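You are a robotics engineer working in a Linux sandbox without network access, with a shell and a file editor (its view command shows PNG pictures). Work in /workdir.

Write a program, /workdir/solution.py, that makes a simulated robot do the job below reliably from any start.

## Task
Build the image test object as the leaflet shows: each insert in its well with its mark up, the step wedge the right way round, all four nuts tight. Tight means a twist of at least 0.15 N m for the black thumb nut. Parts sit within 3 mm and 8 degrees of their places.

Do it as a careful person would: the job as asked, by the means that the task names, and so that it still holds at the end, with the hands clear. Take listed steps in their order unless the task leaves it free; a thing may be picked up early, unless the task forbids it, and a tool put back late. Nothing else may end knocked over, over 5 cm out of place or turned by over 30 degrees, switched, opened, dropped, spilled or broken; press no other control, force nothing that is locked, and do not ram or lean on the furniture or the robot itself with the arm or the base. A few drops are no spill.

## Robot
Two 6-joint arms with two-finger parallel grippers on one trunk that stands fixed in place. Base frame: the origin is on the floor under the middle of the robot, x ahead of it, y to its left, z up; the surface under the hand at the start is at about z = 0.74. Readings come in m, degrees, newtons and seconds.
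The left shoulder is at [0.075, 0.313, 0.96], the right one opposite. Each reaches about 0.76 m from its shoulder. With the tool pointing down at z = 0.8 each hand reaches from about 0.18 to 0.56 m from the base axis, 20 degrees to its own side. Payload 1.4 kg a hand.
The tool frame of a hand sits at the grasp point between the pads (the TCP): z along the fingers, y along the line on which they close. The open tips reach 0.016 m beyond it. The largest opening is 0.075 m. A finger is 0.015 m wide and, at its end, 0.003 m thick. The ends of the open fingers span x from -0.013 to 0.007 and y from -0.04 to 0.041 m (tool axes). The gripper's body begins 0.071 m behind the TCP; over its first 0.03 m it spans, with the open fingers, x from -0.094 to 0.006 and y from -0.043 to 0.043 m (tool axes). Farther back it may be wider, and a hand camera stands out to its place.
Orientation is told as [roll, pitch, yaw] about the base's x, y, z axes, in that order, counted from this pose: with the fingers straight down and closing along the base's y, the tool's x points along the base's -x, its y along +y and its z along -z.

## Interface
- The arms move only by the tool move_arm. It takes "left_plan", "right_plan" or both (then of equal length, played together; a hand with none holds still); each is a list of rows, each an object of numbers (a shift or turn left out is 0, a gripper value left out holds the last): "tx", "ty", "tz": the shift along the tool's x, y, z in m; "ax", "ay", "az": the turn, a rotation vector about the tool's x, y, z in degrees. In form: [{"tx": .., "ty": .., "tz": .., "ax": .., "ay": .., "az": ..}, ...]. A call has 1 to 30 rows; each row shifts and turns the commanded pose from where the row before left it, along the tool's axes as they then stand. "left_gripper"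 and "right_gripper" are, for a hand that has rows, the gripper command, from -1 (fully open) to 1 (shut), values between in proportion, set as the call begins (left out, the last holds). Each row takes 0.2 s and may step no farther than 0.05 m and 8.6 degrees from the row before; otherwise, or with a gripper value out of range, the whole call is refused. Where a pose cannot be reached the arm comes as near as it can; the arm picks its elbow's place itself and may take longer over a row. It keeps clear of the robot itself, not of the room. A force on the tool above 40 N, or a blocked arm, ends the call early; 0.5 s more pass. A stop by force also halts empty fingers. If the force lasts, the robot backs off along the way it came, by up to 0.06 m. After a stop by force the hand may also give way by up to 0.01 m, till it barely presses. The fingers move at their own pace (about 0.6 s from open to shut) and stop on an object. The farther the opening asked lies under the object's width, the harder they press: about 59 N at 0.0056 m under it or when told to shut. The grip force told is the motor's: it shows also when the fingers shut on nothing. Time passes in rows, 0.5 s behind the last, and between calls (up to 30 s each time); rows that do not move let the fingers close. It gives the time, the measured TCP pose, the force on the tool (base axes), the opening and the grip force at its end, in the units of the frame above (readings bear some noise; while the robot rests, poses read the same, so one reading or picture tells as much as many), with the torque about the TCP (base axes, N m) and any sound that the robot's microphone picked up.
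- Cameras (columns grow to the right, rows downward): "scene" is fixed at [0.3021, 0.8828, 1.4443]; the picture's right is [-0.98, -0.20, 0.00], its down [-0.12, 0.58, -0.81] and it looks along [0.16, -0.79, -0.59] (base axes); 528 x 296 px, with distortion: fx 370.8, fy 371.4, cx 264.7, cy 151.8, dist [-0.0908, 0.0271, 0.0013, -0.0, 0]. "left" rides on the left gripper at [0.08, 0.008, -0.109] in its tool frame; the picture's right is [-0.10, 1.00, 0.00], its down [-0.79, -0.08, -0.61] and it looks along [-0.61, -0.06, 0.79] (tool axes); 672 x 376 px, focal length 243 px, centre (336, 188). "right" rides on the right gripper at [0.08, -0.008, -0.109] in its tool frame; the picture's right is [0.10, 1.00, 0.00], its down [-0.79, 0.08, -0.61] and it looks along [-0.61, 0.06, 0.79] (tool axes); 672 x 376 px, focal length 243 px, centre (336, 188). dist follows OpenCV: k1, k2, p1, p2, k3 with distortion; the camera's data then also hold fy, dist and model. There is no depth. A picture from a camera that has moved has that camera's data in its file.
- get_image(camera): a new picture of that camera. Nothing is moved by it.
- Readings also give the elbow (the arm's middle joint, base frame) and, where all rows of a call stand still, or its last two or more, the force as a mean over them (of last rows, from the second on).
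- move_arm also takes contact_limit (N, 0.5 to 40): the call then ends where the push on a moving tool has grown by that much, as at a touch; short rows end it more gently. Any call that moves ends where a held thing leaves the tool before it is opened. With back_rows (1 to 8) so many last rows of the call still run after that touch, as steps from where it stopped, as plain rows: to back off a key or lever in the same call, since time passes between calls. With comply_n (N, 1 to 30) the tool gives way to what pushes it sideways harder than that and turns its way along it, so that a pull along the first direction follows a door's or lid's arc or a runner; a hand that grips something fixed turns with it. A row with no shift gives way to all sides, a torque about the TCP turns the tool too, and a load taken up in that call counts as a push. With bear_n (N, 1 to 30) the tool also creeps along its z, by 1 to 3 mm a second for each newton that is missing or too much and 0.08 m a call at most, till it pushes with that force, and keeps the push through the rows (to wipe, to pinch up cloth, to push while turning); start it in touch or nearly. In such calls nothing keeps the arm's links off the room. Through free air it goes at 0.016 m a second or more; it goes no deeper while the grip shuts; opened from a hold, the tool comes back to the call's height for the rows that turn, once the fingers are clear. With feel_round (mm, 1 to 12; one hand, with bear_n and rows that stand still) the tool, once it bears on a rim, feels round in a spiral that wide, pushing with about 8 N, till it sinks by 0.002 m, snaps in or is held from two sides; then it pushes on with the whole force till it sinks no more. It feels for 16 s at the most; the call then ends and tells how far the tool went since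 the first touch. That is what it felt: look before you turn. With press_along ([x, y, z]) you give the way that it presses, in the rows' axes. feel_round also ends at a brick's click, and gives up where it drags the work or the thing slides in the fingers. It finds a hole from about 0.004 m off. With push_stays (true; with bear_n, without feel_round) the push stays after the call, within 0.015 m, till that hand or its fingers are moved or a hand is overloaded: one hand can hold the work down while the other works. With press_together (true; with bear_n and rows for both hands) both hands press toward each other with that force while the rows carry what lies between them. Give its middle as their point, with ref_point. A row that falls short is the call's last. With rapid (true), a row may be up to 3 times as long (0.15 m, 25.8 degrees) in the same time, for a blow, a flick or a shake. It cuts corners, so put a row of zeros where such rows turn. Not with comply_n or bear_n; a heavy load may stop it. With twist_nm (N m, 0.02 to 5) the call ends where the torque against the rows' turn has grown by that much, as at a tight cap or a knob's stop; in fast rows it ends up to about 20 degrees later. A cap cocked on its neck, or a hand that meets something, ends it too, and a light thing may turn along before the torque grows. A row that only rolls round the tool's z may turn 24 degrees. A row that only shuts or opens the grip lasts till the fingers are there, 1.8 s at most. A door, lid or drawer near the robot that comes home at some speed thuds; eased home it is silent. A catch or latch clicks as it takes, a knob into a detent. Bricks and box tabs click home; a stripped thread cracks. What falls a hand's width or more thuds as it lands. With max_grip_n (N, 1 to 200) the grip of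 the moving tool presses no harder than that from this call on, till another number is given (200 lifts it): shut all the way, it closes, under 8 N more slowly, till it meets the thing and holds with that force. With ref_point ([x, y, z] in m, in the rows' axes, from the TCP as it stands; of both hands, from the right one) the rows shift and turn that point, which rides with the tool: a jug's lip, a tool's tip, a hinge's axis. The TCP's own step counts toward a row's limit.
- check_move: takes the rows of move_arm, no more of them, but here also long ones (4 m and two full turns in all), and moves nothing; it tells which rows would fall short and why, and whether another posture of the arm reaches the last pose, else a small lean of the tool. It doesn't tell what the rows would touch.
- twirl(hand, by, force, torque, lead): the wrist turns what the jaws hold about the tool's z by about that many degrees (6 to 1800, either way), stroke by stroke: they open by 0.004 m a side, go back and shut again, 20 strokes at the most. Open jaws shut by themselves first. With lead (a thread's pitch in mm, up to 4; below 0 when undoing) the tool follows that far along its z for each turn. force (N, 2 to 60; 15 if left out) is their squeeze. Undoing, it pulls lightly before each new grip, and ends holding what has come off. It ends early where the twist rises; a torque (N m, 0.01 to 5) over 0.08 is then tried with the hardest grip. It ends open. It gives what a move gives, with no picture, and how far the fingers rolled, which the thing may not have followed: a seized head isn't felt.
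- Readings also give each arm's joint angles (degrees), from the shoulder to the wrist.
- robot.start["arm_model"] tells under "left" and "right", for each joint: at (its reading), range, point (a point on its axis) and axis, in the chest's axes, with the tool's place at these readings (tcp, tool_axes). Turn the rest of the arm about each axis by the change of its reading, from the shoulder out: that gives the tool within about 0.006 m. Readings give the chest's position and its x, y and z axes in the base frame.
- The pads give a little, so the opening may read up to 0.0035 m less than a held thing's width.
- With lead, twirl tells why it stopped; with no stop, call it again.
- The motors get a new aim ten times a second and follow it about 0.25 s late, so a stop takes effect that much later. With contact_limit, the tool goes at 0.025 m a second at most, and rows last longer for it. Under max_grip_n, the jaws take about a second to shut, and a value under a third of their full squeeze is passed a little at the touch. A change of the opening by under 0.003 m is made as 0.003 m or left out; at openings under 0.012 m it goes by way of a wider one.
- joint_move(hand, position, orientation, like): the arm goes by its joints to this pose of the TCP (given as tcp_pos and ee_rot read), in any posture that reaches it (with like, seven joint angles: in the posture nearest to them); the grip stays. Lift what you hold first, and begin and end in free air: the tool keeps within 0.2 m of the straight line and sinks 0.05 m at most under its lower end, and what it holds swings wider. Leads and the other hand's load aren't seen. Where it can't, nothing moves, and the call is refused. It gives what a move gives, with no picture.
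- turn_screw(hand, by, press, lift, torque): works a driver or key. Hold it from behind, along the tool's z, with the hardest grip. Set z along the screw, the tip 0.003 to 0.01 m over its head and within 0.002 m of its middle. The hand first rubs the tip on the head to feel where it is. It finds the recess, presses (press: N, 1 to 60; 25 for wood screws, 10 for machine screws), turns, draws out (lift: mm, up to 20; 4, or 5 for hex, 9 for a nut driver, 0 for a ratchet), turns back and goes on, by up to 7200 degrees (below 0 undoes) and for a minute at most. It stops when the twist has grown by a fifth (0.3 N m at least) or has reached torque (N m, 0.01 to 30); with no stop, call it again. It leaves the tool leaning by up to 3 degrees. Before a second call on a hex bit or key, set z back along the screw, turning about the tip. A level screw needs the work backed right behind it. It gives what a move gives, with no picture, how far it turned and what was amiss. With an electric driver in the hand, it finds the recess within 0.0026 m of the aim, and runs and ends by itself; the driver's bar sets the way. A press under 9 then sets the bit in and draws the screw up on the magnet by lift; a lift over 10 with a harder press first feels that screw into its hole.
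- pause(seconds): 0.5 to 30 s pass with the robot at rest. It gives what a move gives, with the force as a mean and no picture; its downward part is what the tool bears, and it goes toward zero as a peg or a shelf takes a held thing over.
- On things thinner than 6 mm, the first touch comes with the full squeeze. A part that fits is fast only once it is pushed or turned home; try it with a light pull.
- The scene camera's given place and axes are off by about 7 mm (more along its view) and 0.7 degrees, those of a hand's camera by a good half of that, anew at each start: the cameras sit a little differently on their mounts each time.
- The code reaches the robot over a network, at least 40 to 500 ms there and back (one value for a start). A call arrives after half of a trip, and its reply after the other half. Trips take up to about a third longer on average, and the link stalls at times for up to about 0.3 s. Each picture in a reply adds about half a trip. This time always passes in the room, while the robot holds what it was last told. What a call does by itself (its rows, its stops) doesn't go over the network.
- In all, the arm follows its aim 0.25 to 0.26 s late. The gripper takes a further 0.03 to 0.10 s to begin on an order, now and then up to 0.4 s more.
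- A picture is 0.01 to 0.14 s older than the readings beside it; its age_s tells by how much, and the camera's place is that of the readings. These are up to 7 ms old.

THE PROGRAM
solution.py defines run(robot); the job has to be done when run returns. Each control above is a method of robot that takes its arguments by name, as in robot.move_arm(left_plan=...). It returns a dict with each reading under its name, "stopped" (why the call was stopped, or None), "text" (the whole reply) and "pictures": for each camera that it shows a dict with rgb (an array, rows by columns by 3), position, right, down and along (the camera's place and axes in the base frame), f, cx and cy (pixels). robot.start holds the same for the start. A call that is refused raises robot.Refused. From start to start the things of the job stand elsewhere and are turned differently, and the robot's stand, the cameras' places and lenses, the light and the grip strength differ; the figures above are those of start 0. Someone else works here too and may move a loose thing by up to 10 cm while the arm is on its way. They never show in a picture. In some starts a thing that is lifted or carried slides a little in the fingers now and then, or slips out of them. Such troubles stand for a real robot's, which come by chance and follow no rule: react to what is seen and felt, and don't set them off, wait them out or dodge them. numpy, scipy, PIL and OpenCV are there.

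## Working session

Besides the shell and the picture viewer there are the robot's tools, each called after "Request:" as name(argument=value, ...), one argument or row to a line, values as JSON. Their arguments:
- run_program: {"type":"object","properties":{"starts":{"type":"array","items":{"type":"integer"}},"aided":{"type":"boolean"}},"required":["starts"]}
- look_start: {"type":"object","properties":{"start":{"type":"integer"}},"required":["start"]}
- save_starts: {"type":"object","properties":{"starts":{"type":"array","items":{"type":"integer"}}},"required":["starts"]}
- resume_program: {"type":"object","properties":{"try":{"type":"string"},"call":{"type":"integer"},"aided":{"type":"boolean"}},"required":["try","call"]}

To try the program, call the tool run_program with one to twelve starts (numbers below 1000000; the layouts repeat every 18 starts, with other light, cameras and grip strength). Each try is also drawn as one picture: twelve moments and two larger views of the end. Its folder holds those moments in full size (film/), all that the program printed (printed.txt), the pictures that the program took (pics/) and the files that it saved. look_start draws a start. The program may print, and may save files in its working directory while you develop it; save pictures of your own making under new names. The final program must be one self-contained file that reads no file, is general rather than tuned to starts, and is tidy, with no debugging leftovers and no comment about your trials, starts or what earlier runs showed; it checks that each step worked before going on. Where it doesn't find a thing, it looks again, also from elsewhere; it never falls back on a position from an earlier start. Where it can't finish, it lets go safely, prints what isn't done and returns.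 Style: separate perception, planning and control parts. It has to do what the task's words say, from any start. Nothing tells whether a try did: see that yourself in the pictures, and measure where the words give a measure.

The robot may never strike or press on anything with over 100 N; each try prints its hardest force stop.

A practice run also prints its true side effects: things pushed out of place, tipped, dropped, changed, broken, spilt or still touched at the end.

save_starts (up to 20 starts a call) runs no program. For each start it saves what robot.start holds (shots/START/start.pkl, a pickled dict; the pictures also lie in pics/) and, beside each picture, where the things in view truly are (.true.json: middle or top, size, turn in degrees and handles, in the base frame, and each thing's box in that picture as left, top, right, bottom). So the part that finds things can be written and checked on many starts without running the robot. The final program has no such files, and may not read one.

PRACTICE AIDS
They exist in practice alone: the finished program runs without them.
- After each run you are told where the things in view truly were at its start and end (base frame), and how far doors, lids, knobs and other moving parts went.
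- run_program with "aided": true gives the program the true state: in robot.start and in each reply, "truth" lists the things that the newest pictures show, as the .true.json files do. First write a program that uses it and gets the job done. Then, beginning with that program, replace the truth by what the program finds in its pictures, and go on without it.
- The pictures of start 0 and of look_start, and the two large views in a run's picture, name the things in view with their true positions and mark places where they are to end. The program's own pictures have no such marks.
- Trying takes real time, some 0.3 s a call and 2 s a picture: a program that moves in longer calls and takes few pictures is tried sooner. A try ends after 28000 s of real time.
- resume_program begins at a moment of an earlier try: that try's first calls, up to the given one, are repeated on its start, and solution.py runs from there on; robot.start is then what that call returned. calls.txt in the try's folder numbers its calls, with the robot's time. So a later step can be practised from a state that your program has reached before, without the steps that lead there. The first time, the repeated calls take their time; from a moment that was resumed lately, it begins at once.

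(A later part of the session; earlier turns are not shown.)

```bash
cd /workdir && cat src/head.txt src/a_geom.py src/e_bench.py; cat build.py
```

```text
"""Builds the image test object as its leaflet shows.

Both arms calibrate themselves on the pink plate and map the table with their hand cameras. One of
them slides the plate within reach. Then the parts go on in the leaflet's order: nine inserts, the
step wedge, four spacers, the cover, four thumb nuts and the plug. Each part is looked at before it
is taken, in the fingers, and in its seat; a part that has moved, slipped or fallen is sought anew.

The file has three parts after the geometry that they share: perception, planning and control.
"""

import contextlib
import copy
import functools
import itertools
import math

import cv2
import numpy as np
from scipy.linalg import block_diag
from scipy.optimize import least_squares
from scipy.spatial.distance import cdist

# ----------------------------------------------------------------------------
# Geometry and kinematics (metres, degrees, 4x4 poses)
# ----------------------------------------------------------------------------

UP = np.array([0.0, 0.0, 1.0])
TOOL_DOWN = np.diag([-1.0, 1.0, -1.0])
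JOINTS = [0, 1, 3, 4, 5, 6]


def turn(vector):
    """Rotation matrix of a rotation vector in degrees."""
    return cv2.Rodrigues(np.radians(np.asarray(vector, float)))[0]


def turn_of(matrix):
    """Rotation vector, in degrees, of a rotation matrix."""
    skew = 0.5 * np.array([matrix[2, 1] - matrix[1, 2], matrix[0, 2] - matrix[2, 0],
                           matrix[1, 0] - matrix[0, 1]])
    sine, cosine = np.linalg.norm(skew), 0.5 * (np.trace(matrix) - 1)
    if cosine < -0.9:
        return np.degrees(cv2.Rodrigues(np.ascontiguousarray(matrix))[0].ravel())
    return np.degrees(skew * (math.atan2(sine, cosine) / sine if sine > 1e-9 else 1.0))


def pose(position=(0, 0, 0), rotation=None):
    out = np.eye(4)
    out[:3, 3] = position
    if rotation is not None:
        out[:3, :3] = rotation
    return out


def flat_pose(x, y, z, yaw):
    return pose((x, y, z), turn((0, 0, yaw)))


def tool_pose(position, yaw=0.0, tilt=0.0):
    """Fingers down, camera looking along yaw, finger tips swung forward by tilt."""
    return pose(position, turn((0, 0, yaw)) @ turn((0, -tilt, 0)) @ TOOL_DOWN)


def lying_pose(position, yaw):
    """A frame whose z lies level and points along yaw."""
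    return pose(position, turn((0, 0, yaw)) @ turn((0, 90, 0)))


def overturned(frame):
    return frame @ pose(rotation=turn((180, 0, 0)))


def levelled(frame, height):
    return flat_pose(*frame[:2, 3], height, yaw_of(frame))


def spun(frame, angle):
    """The frame turned about its own z."""
    return frame @ flat_pose(0, 0, 0, angle)


def inverse(frame):
    return pose(-frame[:3, :3].T @ frame[:3, 3], frame[:3, :3].T)


def apply(frame, points):
    return np.asarray(points, float) @ frame[:3, :3].T + frame[:3, 3]


def shifted(frame, shift):
    return pose(frame[:3, 3] + shift, frame[:3, :3])


def nudged(frame, step):
    """The frame shifted by step[:3] and turned about its own origin by step[3:]."""
    return pose(frame[:3, 3] + step[:3], turn(step[3:6]) @ frame[:3, :3])


def difference(goal, frame):
    """The step that nudges frame onto goal."""
    return np.r_[goal[:3, 3] - frame[:3, 3], turn_of(goal[:3, :3] @ frame[:3, :3].T)]


def yaw_of(frame):
    return math.degrees(math.atan2(frame[1, 0], frame[0, 0]))


def lean_of(frame):
    return math.degrees(math.acos(np.clip(frame[2, 2], -1, 1)))


def apart(one, other):
    """The distance between two frames, seen from above."""
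    return np.linalg.norm(one[:2, 3] - other[:2, 3])


def bearing(vector):
    return math.degrees(math.atan2(vector[1], vector[0]))


def heading(yaw):
    return np.array([math.cos(math.radians(yaw)), math.sin(math.radians(yaw)), 0.0])


def wrap(angle, period=360.0):
    return (angle + period / 2) % period - period / 2


def unit(vector):
    return vector / np.maximum(np.linalg.norm(vector, axis=-1, keepdims=True), 1e-12)


def orthonormal(matrix):
    left, _, right = np.linalg.svd(matrix)
    return left @ right


def box(*axes):
    return np.array(list(itertools.product(*axes)))


def filled(corners, spacing=0.007):
    """Points all through a solid whose eight corners are in the order that box gives."""
    points = corners.reshape(2, 2, 2, 3)
    for axis in range(3):
        first, last = np.moveaxis(points, axis, 0)
        count = math.ceil(np.linalg.norm(last - first, axis=-1).max() / spacing) + 1
        points = np.linspace(first, last, count, axis=axis)
    return points.reshape(-1, 3)


class Chain:
    """The arm as its motors read it."""

    def __init__(self, start, hand):
        model = start["arm_model"][hand]
        chest = pose(start["chest position"], orthonormal(np.array(start["chest axes"]).T))
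        self.zero = np.array(model["at"])[JOINTS]
        self.limits = np.array(model["range"])[JOINTS]
        self.points = apply(chest, np.array(model["point"])[JOINTS])
        self.axes = unit(np.array(model["axis"])[JOINTS]) @ chest[:3, :3].T
        self.tool = chest @ pose(model["tcp"], orthonormal(np.array(model["tool_axes"]).T))
        self.twists = np.zeros((6, 4, 4))
        for twist, axis, point in zip(self.twists, self.axes, self.points):
            twist[:3, :3] = np.cross(np.eye(3), axis)
            twist[:3, 3] = np.cross(point, axis)
        self.twists2 = self.twists @ self.twists

    def links(self, joints):
        angles = np.radians(joints - self.zero)[:, None, None]
        frames = np.eye(4) + np.sin(angles) * self.twists + (1 - np.cos(angles)) * self.twists2
        for i in range(1, 6):
            frames[i] = frames[i - 1] @ frames[i]
        return frames

    def forward(self, joints):
        return self.links(joints)[5] @ self.tool

    def jacobian(self, joints):
        """Tool pose and its shift (m) and turn (degrees) for a degree of each joint."""
        frames = self.links(joints)
        tool = frames[5] @ self.tool
        axes = np.einsum("ijk,ik->ij", frames[:, :3, :3], self.axes)
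        points = np.einsum("ijk,ik->ij", frames[:, :3, :3], self.points) + frames[:, :3, 3]
        levers = np.radians(tool[:3, 3] - points)
        shifts = axes[:, [1, 2, 0]] * levers[:, [2, 0, 1]] - axes[:, [2, 0, 1]] * levers[:, [1, 2, 0]]
        return tool, np.vstack([shifts.T, axes.T])

    def solve(self, goal, seed):
        """Joint angles for a tool pose, near the seed; None where there are none."""
        weights = np.array([200.0, 200, 200, 1, 1, 1])
        joints = np.array(seed, float)
        for _ in range(16):
            tool, jacobian = self.jacobian(joints)
            error = difference(goal, tool) * weights
            if np.abs(error).max() < 1e-3:
                return joints
            jacobian = jacobian * weights[:, None]
            step = np.linalg.solve(jacobian.T @ jacobian + 1e-4 * np.eye(6), jacobian.T @ error)
            joints += step * min(1.0, 20 / np.abs(step).max())
            joints[2] = max(joints[2], 15.0)
        return None
from d_parts import *
# ----------------------------------------------------------------------------
# Perception: the leaflet's seats, and what is known of the bench
# ----------------------------------------------------------------------------

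TRUNK = np.array([(0, 0, 0, 0.165, 0.5, 0, 0.865)] + [(0.075, y, 0, 0, 0, 0.07, 1.05) for y in (0.313, -0.313)])
COVER_TOP = SPACER.height + COVER.sheet


class Seat:
    """A part's place on the plate. depth is how far the part goes down from where it first touches,
    sunk how much of it is then hidden in a hollow, and play how far its mark may be turned."""

    def __init__(self, kind, place, foot, depth, hollow=False):
        self.kind, self.depth, self.sunk = kind, depth, depth + 0.001 if hollow else -0.001
        self.frame, self.play = pose((*place, foot + kind.height / 2)), 5.5

    def flaw(self, lodging):
        """How far a pose, from that of the seat, is from home. Up to 1 will do."""
        yaw = wrap(yaw_of(lodging), self.kind.symmetry) if self.kind.symmetry else 0
        return max(lodging[2, 3] / (0.004 if self.kind is SPACER else 0.0025), abs(yaw) / self.play)


def leaflet():
    """The seats in the order of the leaflet's steps."""
    wells = {BLUE: [(-1, 1), (0, 0), (1, -1)], YELLOW: [(0, 1), (1, 0), (-1, -1)], GREEN: [(1, 1), (-1, 0), (0, -1)]}
    return ([Seat(kind, WELLS[well], -WELL_DEPTH, WELL_DEPTH, True) for kind in wells for well in wells[kind]]
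            + [Seat(WEDGE, SLOT, -WELL_DEPTH, WELL_DEPTH, True)]
            + [Seat(SPACER, stud, 0, STUD_HEIGHT) for stud in STUDS]
            + [Seat(COVER, (0, 0), SPACER.height, STUD_HEIGHT - SPACER.height)]
            + [Seat(NUT, stud, COVER_TOP, STUD_HEIGHT - COVER_TOP) for stud in STUDS]
            + [Seat(PLUG, (0, 0), COVER_TOP, COVER.height - COVER.sheet, True)])


class Part:
    """A loose part as it is remembered. It has a seat only while it sits badly in one."""

    def __init__(self, kind, frame, evidence=0.0, seat=None):
        self.kind, self.pose, self.evidence, self.seat = kind, frame, evidence, seat
        self.range, self.views, self.doubts = math.inf, [], 0

    def update(self, sighting):
        """Takes the pose of the nearest or newest sighting, after all views have judged its rivals."""
        self.evidence += sighting.colour * sighting.quality * (1.5 * sighting.quality - 0.5)
        if sighting.range < max(1.15 * self.range, 0.2):
            self.pose, self.range = self.kind.turned_like(sighting.pose, self.pose), sighting.range
            self.views.insert(0, sighting.view)
        else:
            self.views.append(sighting.view)
        trials = [[Sighting(view, self.kind, rival, [0.003, 0.003, 0.001, 0.3, 0.3, 3]) for view in self.views[:8]]
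                  for rival in self.kind.rivals(self.pose)]
        if trials:
            self.pose = max(trials, key=lambda trial: sum(entry.score for entry in trial))[0].pose

    @property
    def fallen(self):
        return lean_of(self.pose) > 45

    def doubt(self):
        """With each doubt it takes more sightings for the part to count again."""
        self.doubts += 1
        self.evidence, self.range, self.views = -0.3 * self.doubts, math.inf, []


class Ground:
    """A map of the table that counts the views which show each cell, as green table, and as grey tray."""

    CELL, ORIGIN, SIZE = 0.004, np.array([0.16, -0.64]), (320, 150)

    def __init__(self):
        self.grid = np.dstack([np.indices(self.SIZE)[::-1].transpose(1, 2, 0) * self.CELL + self.ORIGIN,
                               np.full(self.SIZE, TABLE)])
        self.seen, self.green, self.grey = np.zeros((3, *self.SIZE), int)

    @property
    def bare(self):
        return 2 * self.green > self.grey

    def add(self, view):
        colours = cv2.GaussianBlur(view.from_above(self.grid), (3, 3), 0.5)
        near = np.linalg.norm(self.grid - view.eye, axis=2) < 0.45
        self.seen += near & np.isfinite(colours).all(2)
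        self.green += near & (likeness(colours, TABLE_HUE, 0.045) > 0.5)
        self.grey += near & (likeness(colours, GREY_HUE, 0.06) > 0.5)

    def clear(self, plate):
        """Takes the table under the plate, and just around it, as bare."""
        under = (np.abs(apply(inverse(plate), self.grid)[..., :2]) < PLATE_HALF + 0.012).all(2)
        self.green[under], self.grey[under] = 1, 0

    def depth_in(self, area):
        """How far each cell lies within an area, specks aside."""
        area = cv2.medianBlur(np.uint8(area), 3)
        return cv2.distanceTransform(area, cv2.DIST_L2, 5) * self.CELL

    def room(self, points, taken=False):
        """The distance from each point to the end of the bare table, less the cells taken; below 0 beyond it."""
        free = self.bare > taken
        field = self.depth_in(free) - self.depth_in(~free)
        cells = np.clip(np.round((points[..., :2] - self.ORIGIN) / self.CELL).astype(int), 0,
                        np.array(self.SIZE[::-1]) - 1)
        return field[cells[..., 1], cells[..., 0]]

    def heaps(self):
        """Blocks for whatever lies about that is not of the job, taken to rise steeply from its edge."""
        inside = self.depth_in((self.seen > 0) & (self.green + self.grey == 0))[::5, ::5]
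        return [(x, y, 0, 0, 0, 0.014, TABLE + min(0.02 + 2 * depth, 0.11))
                for (x, y, _), depth in zip(self.grid[::5, ::5][inside > 0.015], inside[inside > 0.015])]


class Bench:
    """The plate, the seats that are filled, the loose parts and the ground."""

    PLATE_BOX = box(*np.outer(PLATE_HALF, (-1, 1)), (TABLE - PLATE_TOP, STUD_HEIGHT))

    def __init__(self):
        self.plate, self.seats, self.filled, self.parts, self.ground = None, leaflet(), [], [], Ground()

    def blocks(self, but=None):
        """All that stands in the hand's way, but one loose part or the plate."""
        return np.vstack([TRUNK, (0, 0, 0, 1, 1, 0, TABLE), self.things(but)])

    def things(self, but):
        """The blocks of what lies on the table."""
        rows = self.ground.heaps()
        for part in self.loose_parts():
            rows += part.kind.blocks(part.pose) if part is not but else []
        if self.plate is not None and but is not self.plate:
            plate = levelled(self.plate, PLATE_TOP)
            rows.append((*plate[:2, 3], yaw_of(plate), *PLATE_HALF, 0, PLATE_TOP))
            rows += [(*apply(plate, (*stud, 0))[:2], 0, 0, 0, STUD_RADIUS, PLATE_TOP + STUD_HEIGHT) for stud in STUDS]
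            rows += [block for seat in self.filled for block in seat.kind.blocks(self.home(seat))]
        return np.reshape(rows, (-1, 7))

    def room(self, points):
        """The distance from each point to the end of the bare table or to a loose part."""
        grid = self.ground.grid[..., :2]
        return self.ground.room(points, sum(np.linalg.norm(grid - part.pose[:2, 3], axis=2) < part.kind.span
                                            for part in self.loose_parts() if part.kind is not COVER))

    def track_plate(self, view, distance=0.12):
        """Finds the plate in a view, near where it lay if it is still there; returns the fit or None."""
        fit, spread = None, [0.006] * 3 + [1.0] * 3
        if self.plate is not None:
            fit = fit_plate(view, self.filled, [levelled(self.plate, PLATE_TOP)], spread, 50)
        if fit is None or fit.quality < 0.7:
            if self.filled:
                guesses = guesses_by_edges(view, self.filled, self.plate, distance)
            else:
                guesses = guesses_by_colour(view, WORK_CENTRE if self.plate is None else self.plate[:3, 3], distance)
                spread = [0.02] * 3 + [5] * 3
            fits = filter(None, [fit, fit_plate(view, self.filled, guesses, spread, 90)])
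            fit = max(fits, key=lambda fit: fit.support, default=None)
        if fit:
            self.plate = fit.pose
        return fit

    def home(self, seat):
        """Where a seat's part belongs, with the plate taken to lie level on the table as in blocks."""
        return levelled(self.plate, PLATE_TOP) @ seat.frame

    def on_plate(self, frame):
        return (np.abs(apply(inverse(self.plate), frame[:3, 3])[:2]) < PLATE_HALF).all()

    def on_stud(self, frame):
        return np.linalg.norm(apply(inverse(self.plate), frame[:3, 3])[:2] - STUDS, axis=1).min() < 0.01

    def sightings(self, view, kind, centre, distance, fallen):
        """The parts of a kind that show around centre. If they may have fallen, then also on the plate."""
        found = [entry for entry in detect(view, kind, centre, distance, fallen) if not self.on_plate(entry.pose)]
        if fallen:
            deck = PLATE_TOP + (STUD_HEIGHT if kind is COVER else 0 if self.missing(COVER) else COVER_TOP)
            found += [entry for entry in detect(view, kind, self.plate[:3, 3], 0.125, fallen, deck)
                      if self.on_plate(entry.pose) and not (kind is NUT and self.on_stud(entry.pose))]
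        rays = [unit(entry.pose[:3, 3] - view.eye) for entry in found]
        return [entry for entry, ray in zip(found, rays)
                if not any(other.score > entry.score and np.linalg.norm(ray - its) * entry.range < kind.span
                           for other, its in zip(found, rays))]

    def observe(self, views, fallen=False):
        """Remembers the parts that show in some views.

        Kinds that are plain to see come first and then count as hiding the views, so that their
        white or dark spots are not taken for other parts.
        """
        solids = [apply(self.plate, self.PLATE_BOX)]
        if fallen:
            solids = [apply(self.plate @ seat.frame, seat.kind.corners) for seat in self.filled
                      if seat.kind is not COVER]
        for kind in KINDS:
            views = [view.without(solids, 1) for view in views]
            for view in views if self.missing(kind) else []:
                for sighting in self.sightings(view, kind, view.on_level(view.centre * (1, 0.6), TABLE), 0.2, fallen):
                    if sighting.range < 0.38 and 0.17 < sighting.pose[0, 3] < 0.7:
                        self.remember(sighting)
            solids = [apply(part.pose, kind.corners) for part in self.likeliest(kind)]
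            for part in self.parts:
                if part.kind is kind and part.evidence > 0.3 and part not in self.likeliest(kind):
                    part.doubt()

    def remember(self, sighting):
        """Adds a sighting to what is known. Only a close look overrules how a well-known part lies."""
        kind = sighting.kind
        part = next((part for part in self.parts
                     if part.kind is kind and apart(part.pose, sighting.pose) < kind.span + 0.008), None)
        if part is None:
            part = Part(kind, sighting.pose)
            self.parts.append(part)
        if part.evidence < 1 or abs(lean_of(part.pose) - lean_of(sighting.pose)) < 25:
            part.update(sighting)

    def confirm(self, view, part):
        """Looks for a part close to where it is remembered; tells whether it is there."""
        if part.seat and self.track_plate(view) and (lodging := self.lodging(view, part.seat)) is not None:
            part.pose = self.plate @ part.seat.frame @ lodging
            return True
        spread, kind, guess = [0.006, 0.006, 0.001, 0.3, 0.3, 5], part.kind, part.pose
        if abs(wrap(lean_of(guess), 90)) > 4:
            spread = [0.006, 0.006, 0.004, 6, 6, 6]
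        elif not self.on_plate(guess):
            guess = kind.resting(guess, floor_height(view, guess[:3, 3]))
        guesses = [shifted(guess, shift) for shift in np.vstack([np.zeros(3), 0.005 * spokes(6), 0.011 * spokes(12)])]
        best = best_sighting(view, kind, guesses, spread)
        if not best.good or best.quality < 0.75:
            guesses = [other.pose for other in self.sightings(view, kind, guess[:3, 3], 0.05, True)
                       if apart(other.pose, guess) < 0.025 and other.score > 1.25 * best.score * best.good]
            best = best_sighting(view, kind, guesses + [best.pose], spread)
        if best.good:
            part.update(best)
        return best.good

    def lodging(self, view, seat):
        """The pose of its part from that of a seat; None if no such part shows there."""
        frame, kind = self.plate @ seat.frame, seat.kind
        solids = [apply(self.plate @ other.frame, other.kind.corners) for other in self.filled
                  if other.frame[2, 3] > seat.frame[2, 3] - 0.008 and other.kind is not COVER
                  and apart(self.plate @ other.frame, view.camera) < apart(frame, view.camera) - 0.01]
        if kind is SPACER:
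            solids.append(apply(frame, box((-0.003, 0.003), (-0.003, 0.003), (0.009, 0.022))))
        best = best_sighting(view.without(solids, 1), kind, [frame @ way for way in kind.lodgings(seat.depth)],
                             [0.0005, 0.0005, 0.004, 0.5, 0.5, 1], above=seat.sunk - kind.height / 2)
        found = inverse(frame) @ best.pose
        return found if best.quality > 0.45 and best.colour > 0.5 and found[2, 3] > -0.0035 - kind.neck else None

    def open_seats(self):
        return [seat for seat in self.seats if seat not in self.filled]

    def missing(self, kind):
        return sum(seat.kind is kind for seat in self.open_seats())

    def loose_parts(self):
        return [part for kind in KINDS for part in self.likeliest(kind)]

    def likeliest(self, kind):
        """The remembered parts of a kind, no more than there can be."""
        parts = [part for part in self.parts if part.kind is kind and part.evidence > 0.3]
        return sorted(parts, key=lambda part: -part.evidence)[:self.missing(kind)]
"""build.py final|dev: writes solution.py"""
import sys,glob,re,shutil
if sys.argv[1]=='dev': shutil.copy('/workdir/tmp/dev_solution.py','/workdir/solution.py'); sys.exit()
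parts=[re.sub(r'^from \w_\w+ import \*\n','',open(f).read(),flags=re.M).strip('\n') for f in sorted(glob.glob('/workdir/src/?_*.py'))]
open('/workdir/solution.py','w').write(open('/workdir/src/head.txt').read()+'\n\n\n'.join(parts)+'\n')
```

```bash
cd /workdir && cat src/g_plan.py
```

```text
from f_model import *
# ----------------------------------------------------------------------------
# Planning: clearance, paths and viewpoints
# ----------------------------------------------------------------------------

LOW_THINGS = (0, 0, 0, 1, 1, 0, TABLE + 0.035)


@functools.lru_cache(maxsize=None)
def hand_points(width):
    return np.vstack([filled(solid) for solid in hand_solids(width) + [CAMERA_BOX]])


def clearance(points, blocks, enough=0.03):
    """The least gap between points and blocks. Passing over a block counts 4 mm more."""
    low, high = points.min(0), points.max(0)
    size = (np.hypot(blocks[:, 3], blocks[:, 4]) + blocks[:, 5] + enough)[:, None]
    near = ((blocks[:, :2] > low[:2] - size) & (blocks[:, :2] < high[:2] + size)).all(1)
    least = enough
    for x, y, yaw, half_x, half_y, rounding, top in blocks[near & (blocks[:, 6] > low[2] - enough)]:
        lower = points[points[:, 2] < top + least]
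        east, north, (cosine, sine, _) = lower[:, 0] - x, lower[:, 1] - y, heading(yaw)
        beside = np.hypot(np.maximum(np.abs(east * cosine + north * sine) - half_x, 0),
                          np.maximum(np.abs(north * cosine - east * sine) - half_y, 0)) - rounding
        least = np.maximum(beside, lower[:, 2] - top + 0.004).min(initial=least)
    return least


def halos(blocks):
    """The room that tall heaps on the table may take if they overhang."""
    tall = blocks[len(TRUNK):][blocks[len(TRUNK):, 6] > TABLE + 0.08]
    return tall[tall[:, 3] == 0][::2] + (0, 0, 0, 0, 0, 0.07, 0.03)


def eased(steps):
    """Shares of a way that is that many full steps long, slow at both ends."""
    count = max(1, math.ceil(steps) + 1)
    sizes = np.minimum(1, np.minimum((np.arange(count) + 1) / 2, (count - np.arange(count) - 0.3) / 2))
    while steps / sizes.sum() > 1:
        sizes = np.insert(sizes, len(sizes) // 2, 1)
    return np.cumsum(sizes) / sizes.sum()


def follow(model, start, tools):
    """The joint path through some tool poses; None if one is out of reach."""
    path = [start]
    for tool in tools:
        path.append(model.solve(tool, path[-1], elbow=15.5, margin=0.5))
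        if path[-1] is None:
            return None
    return path[1:]


def line(model, start, goal, pace=0.015):
    """A straight path from some joints to a tool pose, in steps of at most pace."""
    tool = model.tool(start)
    way = difference(goal, tool)
    steps = max(np.linalg.norm(way[:3]) / pace, np.linalg.norm(way[3:]) / 6)
    return follow(model, start, [nudged(tool, way * share) for share in eased(steps)])


def rolls(tool, frame, angle):
    """Tool poses that turn about a frame's z, in quick rows."""
    return [spun(frame, angle * share) @ inverse(frame) @ tool for share in eased(abs(angle) / 22)]


def sweep(model, start, goal):
    """A smooth joint path that does not sag below the line between its ends."""
    tools = [model.tool(start + (goal - start) * share) for share in np.linspace(0, 1, 7)]
    steps = np.array([difference(after, before) for before, after in zip(tools, tools[1:])])
    length = np.maximum(np.linalg.norm(steps[:, :3], axis=1) / 0.036, np.linalg.norm(steps[:, 3:], axis=1) / 7)
    path = []
    for share in eased(6 * length.max()):
        joints = start + (goal - start) * share
        tool = model.tool(joints)
        sag = tools[0][2, 3] + share * (tools[-1][2, 3] - tools[0][2, 3]) - tool[2, 3]
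        raised = model.solve(shifted(tool, sag * UP), joints) if sag > 0.002 else None
        path.append(joints if raised is None else raised)
    return path


def lift(model, start, level, pace=0.025):
    """A path that raises the tool to a level, and draws it in where the arm would not reach that high."""
    tool, path, drawn = model.tool(start), [start], 0.0
    rise, inward = level - tool[2, 3], -heading(model.azimuth(tool[:3, 3]))
    for share in eased(rise / pace) if rise > 0.002 else []:
        while not (step := follow(model, path[-1], [shifted(tool, share * rise * UP + drawn * inward)])):
            drawn += 0.004
            if drawn > share * rise:
                return None
        path += step
    return path


def route(model, start, goal, points, blocks):
    """A path up, across and down that keeps some points of the tool frame well clear of the blocks."""
    lowest = min(model.tool(joints)[2, 3] for joints in (start, goal))
    blocks, options = np.vstack([blocks, halos(blocks), LOW_THINGS]), []
    for rise in (0, 0.015, 0.03, 0.045, 0.06, 0.08, 0.1, 0.12, 0.15):
        up, down = (lift(model, joints, lowest + rise) for joints in (start, goal))
        if up is None or down is None:
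            break
        across = sweep(model, up[-1], down[-1])
        gap = min(clearance(apply(model.tool(joints), points), blocks) for joints in up[-1:] + across)
        options.append((gap - 0.05 * rise if gap > 0 else rise - 1, up[1:] + across + down[-2::-1]))
        if gap > 0.018:
            break
    return max(options, key=lambda option: option[0])[1]


def viewpoint(model, blocks, target, height, swing, least_tilt=0):
    """Joints from which the camera, that high above target, sees it clear of the fingers."""
    for rise, tilt in itertools.product((0, 0.03, 0.06), range(least_tilt, 45, 5)):
        tool = tool_pose((0, 0, 0), model.azimuth(target) + model.side * swing, tilt)
        ray = tool[:3, :3] @ (-0.3, 0, 0.95)
        tool = shifted(tool, target - ray * (height + rise) / -ray[2] - tool[:3, :3] @ model.mount[:3, 3])
        joints = model.solve(tool, elbow=32)
        if joints is not None and clearance(apply(tool, hand_points(OPEN)), blocks) > 0.025:
            return joints
    return None


# ----------------------------------------------------------------------------
# Planning: how to take a part and where to put it
# ----------------------------------------------------------------------------

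YAWS, TILTS = np.arange(0, 360, 18), np.arange(-40, 50, 10)
TAKING, LEAVING = 0.018, 0.007
FINGER_TIPS = box((-0.005, 0.006), (0,), (0.016,))
TIP_FROM, TIP_TO = -28, 42
RELAY_EFFORT, DETOUR_EFFORT = 4.0, 25.0


def grasp_pose(kind, yaw, tilt):
    """The tool's pose in the frame of a standing part."""
    tool = tool_pose((0, 0, 0), yaw, tilt)
    pad, tips = apply(tool, (0, 0, 0.011)), apply(tool, FINGER_TIPS)
    return shifted(tool, (-pad[0], kind.balance - pad[1], kind.grip - kind.height / 2 - tips[:, 2].min()))


def headroom(kind, frame, tool):
    """How far the tool must rise for its finger tips to be level with the top of a part."""
    return apply(frame, kind.corners)[:, 2].max() - apply(tool, FINGER_TIPS)[:, 2].min()


def effort(model, tool, width, blocks):
    """How awkward a tool pose is, by a straight elbow, a wrist near its end and things close by."""
    joints = model.solve(tool, elbow=24, margin=3) if model.distance(tool[:3, 3]) < 0.7 else None
    if joints is None or model.solve(shifted(tool, 0.04 * UP), joints, elbow=19, margin=2.5) is None:
        return math.inf
    points = apply(tool, hand_points(round(width, 3)))
    gap = min(clearance(points, blocks, 0.008), clearance(points, TRUNK, 0.04) - 0.019)
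    if gap < 0.001:
        return math.inf
    elbow = joints[2] + min(0, model.bend(joints)[2])
    closeness = ((0.008 - gap) / 0.004) ** 2 + (clearance(points[::7], halos(blocks), 0) / 0.02) ** 2
    return (max(0, 52 - elbow) / 14) ** 2 + (joints[5] / 110) ** 4 + closeness


def efforts(model, kind, frame, room, blocks, least_tilt, yaws):
    """The efforts of holding a part at frame, by tilt and by yaw. Fingers that point backward are a last resort."""
    table = np.full((len(TILTS), len(YAWS)), math.inf)
    for row, column in np.argwhere(np.outer(TILTS >= least_tilt, yaws)):
        tool = frame @ grasp_pose(kind, YAWS[column], TILTS[row])
        table[row, column] = effort(model, tool, kind.width + room, blocks)
    return table + ((TILTS / 28) ** 2 + 5 * (TILTS < 0))[:, None]


def spins(kind):
    return range(0, 360, kind.symmetry or YAWS[1])


def stroke(model, frame, blocks):
    """The effort of turning a nut at frame clockwise, and the hand's first and last yaw in that frame."""
    yaws = model.azimuth(frame[:3, 3]) - yaw_of(frame) + np.arange(108, -109, -12)
    gains = [1 - effort(model, frame @ grasp_pose(NUT, yaw, 0), NUT.width + 0.01, blocks) / 6 for yaw in yaws]
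    gain, first, last = max((sum(gains[first:last + 1]), first, last)
                            for first, last in itertools.combinations(range(len(yaws)), 2))
    return 8 * (1 - gain / len(yaws)) if gain > 3 else math.inf, yaws[first], yaws[last]


def seat_efforts(model, bench, seat, blocks):
    """The efforts of seating a part, by the tilt and the yaw with which it was taken."""
    kind, frame = seat.kind, bench.home(seat)
    if kind is NUT:
        return np.where(TILTS == 0, stroke(model, frame, blocks)[0], math.inf)[:, None] + np.zeros(len(YAWS))
    table = 1.5 * np.maximum(*(efforts(model, kind, shifted(frame, rise * UP), LEAVING, blocks, 0, kind.takes(YAWS))
                               for rise in (0, seat.depth)))
    return np.min([np.roll(table, -spin // YAWS[1], 1) for spin in spins(kind)], 0)


def free_spots(bench, kind, hands, near, but=None):
    """Bare spots of the table, well apart: first those near some points, handy for (arm, tilt) pairs and
    far from tall things."""
    spots = bench.ground.grid[::4, ::4].reshape(-1, 3)
    spots = spots[(bench.ground.room(spots) > kind.span + 0.018) & (spots[:, 0] > 0.25)]
    costs = sum(np.linalg.norm(spots - point, axis=1) for point in near) / 0.1
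    for model, tilt in hands:
        costs += (np.maximum(0, np.abs(model.distance(spots) - 0.35 - 0.004 * tilt) - 0.06) / 0.03) ** 2
        costs += (np.maximum(0, 0.29 + 0.002 * tilt - spots[:, 0]) / 0.03) ** 2
    heaps = np.array([heap[:2] for heap in bench.ground.heaps() if heap[6] > TABLE + 0.08] or [(0, 0)])
    costs += (np.maximum(0, 0.22 - cdist(spots[:, :2], heaps).min(1)) / 0.02) ** 2
    blocks, given = bench.things(but), []
    for spot in spots[np.argsort(costs)]:
        if (all(np.linalg.norm(spot - other) > 0.05 for other in given)
                and clearance(spot[None] - 0.1 * UP, blocks, 0.2) > kind.span + 0.03):
            given.append(spot)
            yield pose(spot + UP * kind.height / 2)


def choose_grasp(bench, models, part, seat, room):
    """The arm and the grasp with which to take a part, and the pose at which to set it down and
    take it anew, if it does not go straight to its seat. None if there is no way."""
    kind, blocks = part.kind, bench.blocks(part)
    takes = {model: efforts(model, kind, part.pose, room, blocks, TILTS[0], kind.takes(YAWS)) for model in models}
    leaves = {model: seat_efforts(model, bench, seat, blocks) for model in models}
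    options = [(takes[model] + leaves[model], model, None) for model in models]
    for giver, taker in itertools.product(models, repeat=2):
        least = takes[giver].min() + min(leaves[taker].min(), DETOUR_EFFORT) + RELAY_EFFORT
        hands = [(giver, TILTS[takes[giver].min(1).argmin()]), (taker, TILTS[leaves[taker].min(1).argmin()])]
        for spot in itertools.islice(free_spots(bench, kind, hands, (part.pose[:3, 3], bench.plate[:3, 3]), part), 5):
            if least + 1 >= min(option[0].min() for option in options):
                break
            tables = {model: efforts(model, kind, spot, TAKING, blocks, min(0, hands[0][1]), YAWS >= 0)
                      for model in {giver, taker}}
            for shift, yaw in enumerate(YAWS):
                there = {model: np.roll(table, -shift, 1) for model, table in tables.items()}
                onward = min((there[taker] + leaves[taker]).min(), DETOUR_EFFORT) + RELAY_EFFORT
                options.append((takes[giver] + there[giver] + onward, giver, spun(spot, yaw)))
    table, model, spot = min(options, key=lambda option: option[0].min())
    row, column = np.unravel_index(table.argmin(), table.shape)
    return (model, grasp_pose(kind, YAWS[column], TILTS[row]), spot) if table.min() < math.inf else None


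def fallen_grasps(kind, frame, tilts, ways):
    """Tool poses that take a fallen part in so many ways round, the first with its top end ahead of the camera."""
    height = np.ptp(apply(frame, kind.corners)[:, 2])
    body = Kind(kind.name, kind.width, height, max(0.003, height / 2 - 0.007))
    yaws = YAWS if lean_of(frame) > 135 else bearing(frame[:3, 2]) + np.arange(ways) * 360 / ways
    return [flat_pose(*frame[:3, 3], yaw) @ grasp_pose(body, 0, tilt) for yaw in yaws for tilt in tilts]


def choose_righting(bench, models, part, room):
    """As choose_grasp, for a fallen part: the hand tips it by nearly a quarter turn toward upright,
    or else lays it where it can do so next."""
    kind, blocks, options = part.kind, bench.blocks(part), []
    tip = lean_of(part.pose) - 90 * (lean_of(part.pose) > 100)

    def easiest(model, frame, tilts, ways, room):
        grasps = [inverse(frame) @ tool for tool in fallen_grasps(kind, frame, tilts, ways)]
        return sorted(((effort(model, frame @ grasp, kind.across(grasp) + room, blocks), grasp) for grasp in grasps),
                      key=lambda option: option[0])[:6]

    for model in models:
        tippings = easiest(model, part.pose, [TIP_FROM], 1 + kind.reversible, room)
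        shiftings = easiest(model, part.pose, TILTS, 4, room)
        spots = itertools.islice(free_spots(bench, kind, [(model, -10)], [part.pose[:3, 3]], part), 8)
        for spot, swing in itertools.product(spots, range(-60, 61, 30)):
            yaw = model.azimuth(spot[:3, 3]) + swing
            lying = lying_pose(spot[:3, 3], yaw) if lean_of(part.pose) < 135 else overturned(spun(spot, yaw))
            lying, tipped = kind.resting(lying, TABLE), tool_pose(spot[:3, 3], yaw, min(TIP_FROM + tip, TIP_TO))
            later = easiest(model, lying, [TIP_FROM], 1, TAKING)[0][0] + DETOUR_EFFORT
            moves = [(cost, grasp, kind.resting(tipped @ pose(rotation=grasp[:3, :3].T), TABLE))
                     for cost, grasp in tippings]
            moves += [(cost + later, grasp, lying) for cost, grasp in shiftings]
            options += [(cost + effort(model, goal @ grasp, kind.across(grasp) + LEAVING, blocks), model, grasp, goal)
                        for cost, grasp, goal in moves if cost < math.inf]
    best = min(options, key=lambda option: option[0], default=[math.inf])
    return best[1:] if best[0] < math.inf else None


def choose_spin(model, kind, grip, frame, blocks):
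    """The turn about its axis with which a held part is put at frame most easily; None if none will do."""
    cost, spin = min((effort(model, spun(frame, spin) @ inverse(grip), kind.width + LEAVING, blocks), spin)
                     for spin in spins(kind))
    return spin if cost < math.inf else None


# ----------------------------------------------------------------------------
# Planning: bringing the plate within reach
# ----------------------------------------------------------------------------

WEB = Kind("web between two wells", 0.015, WELL_DEPTH, 0.0025)
LEDGE = Kind("ledge beside the slot", PLATE_HALF[0] - SLOT[0] - SLOT_HALF[0], WELL_DEPTH, 0.0025)
PLATE_RIM = np.vstack([rectangle_edges((0, 0, 0), *PLATE_HALF, ANY, 0.016)[:, :2], PLATE_CORNERS[:, :2]])


def handles(bench):
    """What the plate can be slid by, as far as it is built: a kind, and frames in the plate's own."""
    for seat in reversed(bench.filled):
        if seat.kind in (COVER, WEDGE):
            return seat.kind, [seat.frame] + [spun(seat.frame, yaw) for yaw in (45, 90, 135) if seat.kind is COVER]
    if bench.filled:
        return LEDGE, [pose((PLATE_HALF[0] - LEDGE.width / 2, 0, -WELL_DEPTH / 2))]
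    return WEB, [flat_pose(x, y, -WELL_DEPTH / 2, yaw)
                 for x, y, yaw in ((0.003, 0, 0), (-0.016, 0.019, 90), (-0.016, -0.019, 90))]


def carried(places, points):
    """Points of the plate's frame for rows of x, y and yaw."""
    turned = np.exp(1j * np.radians(places[..., 2:])) * (points @ (1, 1j))
    return np.stack([turned.real, turned.imag], -1) + places[..., None, :2]


def place_efforts(bench, models, places):
    """How awkward the seats still to be worked on are with the plate at each of these places."""
    total = np.zeros(len(places))
    for seat in bench.filled[-1:] + bench.open_seats():
        points = carried(places, seat.frame[None, :2, 3])[:, 0]
        sources = np.array([part.pose[:3, 3] for part in bench.likeliest(seat.kind)] or [WORK_CENTRE])
        supplier = min(models, key=lambda model: model.distance(sources).mean())
        handy, scale = (0.42, 0.018) if seat.kind is NUT else (0.47, 0.04)
        total += np.min([(np.maximum(0, model.distance(points) - handy) / scale) ** 2
                         + RELAY_EFFORT * (model is not supplier) for model in models], 0)
        total += (np.maximum(0, 0.275 - points[:, 0]) / 0.018) ** 2
    return total


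def plate_route(bench, models):
    """Places (x, y, yaw) over which to slide the plate: out to a free spot, round, and to its goal."""
    start = np.r_[bench.plate[:2, 3], yaw_of(bench.plate)]
    xs, ys = np.arange(0.28, 0.5, 0.01), np.arange(-0.16, 0.17, 0.01)
    goals = box(xs, ys, start[2] + np.arange(-100, 101, 10))
    gaps = bench.room(carried(goals, PLATE_RIM)).min(1)
    costs = (place_efforts(bench, models, goals) + np.abs(goals[:, 2] - start[2]) / 90
             + (np.maximum(0, 0.016 - gaps) / 0.004) ** 2)
    if place_efforts(bench, models, start[None])[0] < costs.min() + (10 if bench.filled else 3):
        return []
    options = []
    for index in np.argsort(costs)[:200:5]:
        turning = box(xs, ys)
        corners = [np.broadcast_to(start, (len(turning), 3)), np.insert(turning, 2, start[2], 1),
                   np.insert(turning, 2, goals[index, 2], 1), np.broadcast_to(goals[index], (len(turning), 3))]
        ways = np.hstack([np.linspace(first, last, 12, axis=1) for first, last in zip(corners, corners[1:])])
        gaps = bench.room(carried(ways, PLATE_RIM)).min(2)
        totals = (costs[index] + ((np.maximum(0, 0.016 - gaps) / 0.005) ** 2).mean(1) * 4
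                  + np.linalg.norm(np.diff(ways[..., :2], axis=1), axis=2).sum(1) / 0.1)
        options.append((totals.min(), [corner[totals.argmin()] for corner in corners]))
    corners = min(options, key=lambda option: option[0])[1]
    return [first + (last - first) * share for first, last in zip(corners, corners[1:]) if np.any(first != last)
            for share in eased(np.linalg.norm((last - first) / (0.012, 0.012, 5)))]


def choose_haul(bench, models, places):
    """The arm, the handle and the hold (in the plate's frame) that slide the plate over the most of these places."""
    plates = [levelled(bench.plate, PLATE_TOP)] + [flat_pose(x, y, PLATE_TOP, yaw) for x, y, yaw in places]
    blocks, (kind, frames), options = bench.blocks(bench.plate), handles(bench), []
    for model, frame, yaw, tilt in itertools.product(models, frames, (90, 270), (-15, 0, 10, 20, 27)):
        hold = frame @ grasp_pose(kind, yaw, tilt)
        costs = list(itertools.takewhile(math.isfinite, (effort(model, plate @ hold, kind.width + 0.005, blocks)
                                                         for plate in plates)))
        if len(costs) > 1:
            cost = costs[0] + (tilt / 15) ** 2 + 100 * math.hypot(*frame[:2, 3]) + 20 * (1 - len(costs) / len(plates))
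            options.append((cost, model, kind, hold, plates[1:len(costs)]))
    return min(options, key=lambda option: option[0])[1:] if options else None
```

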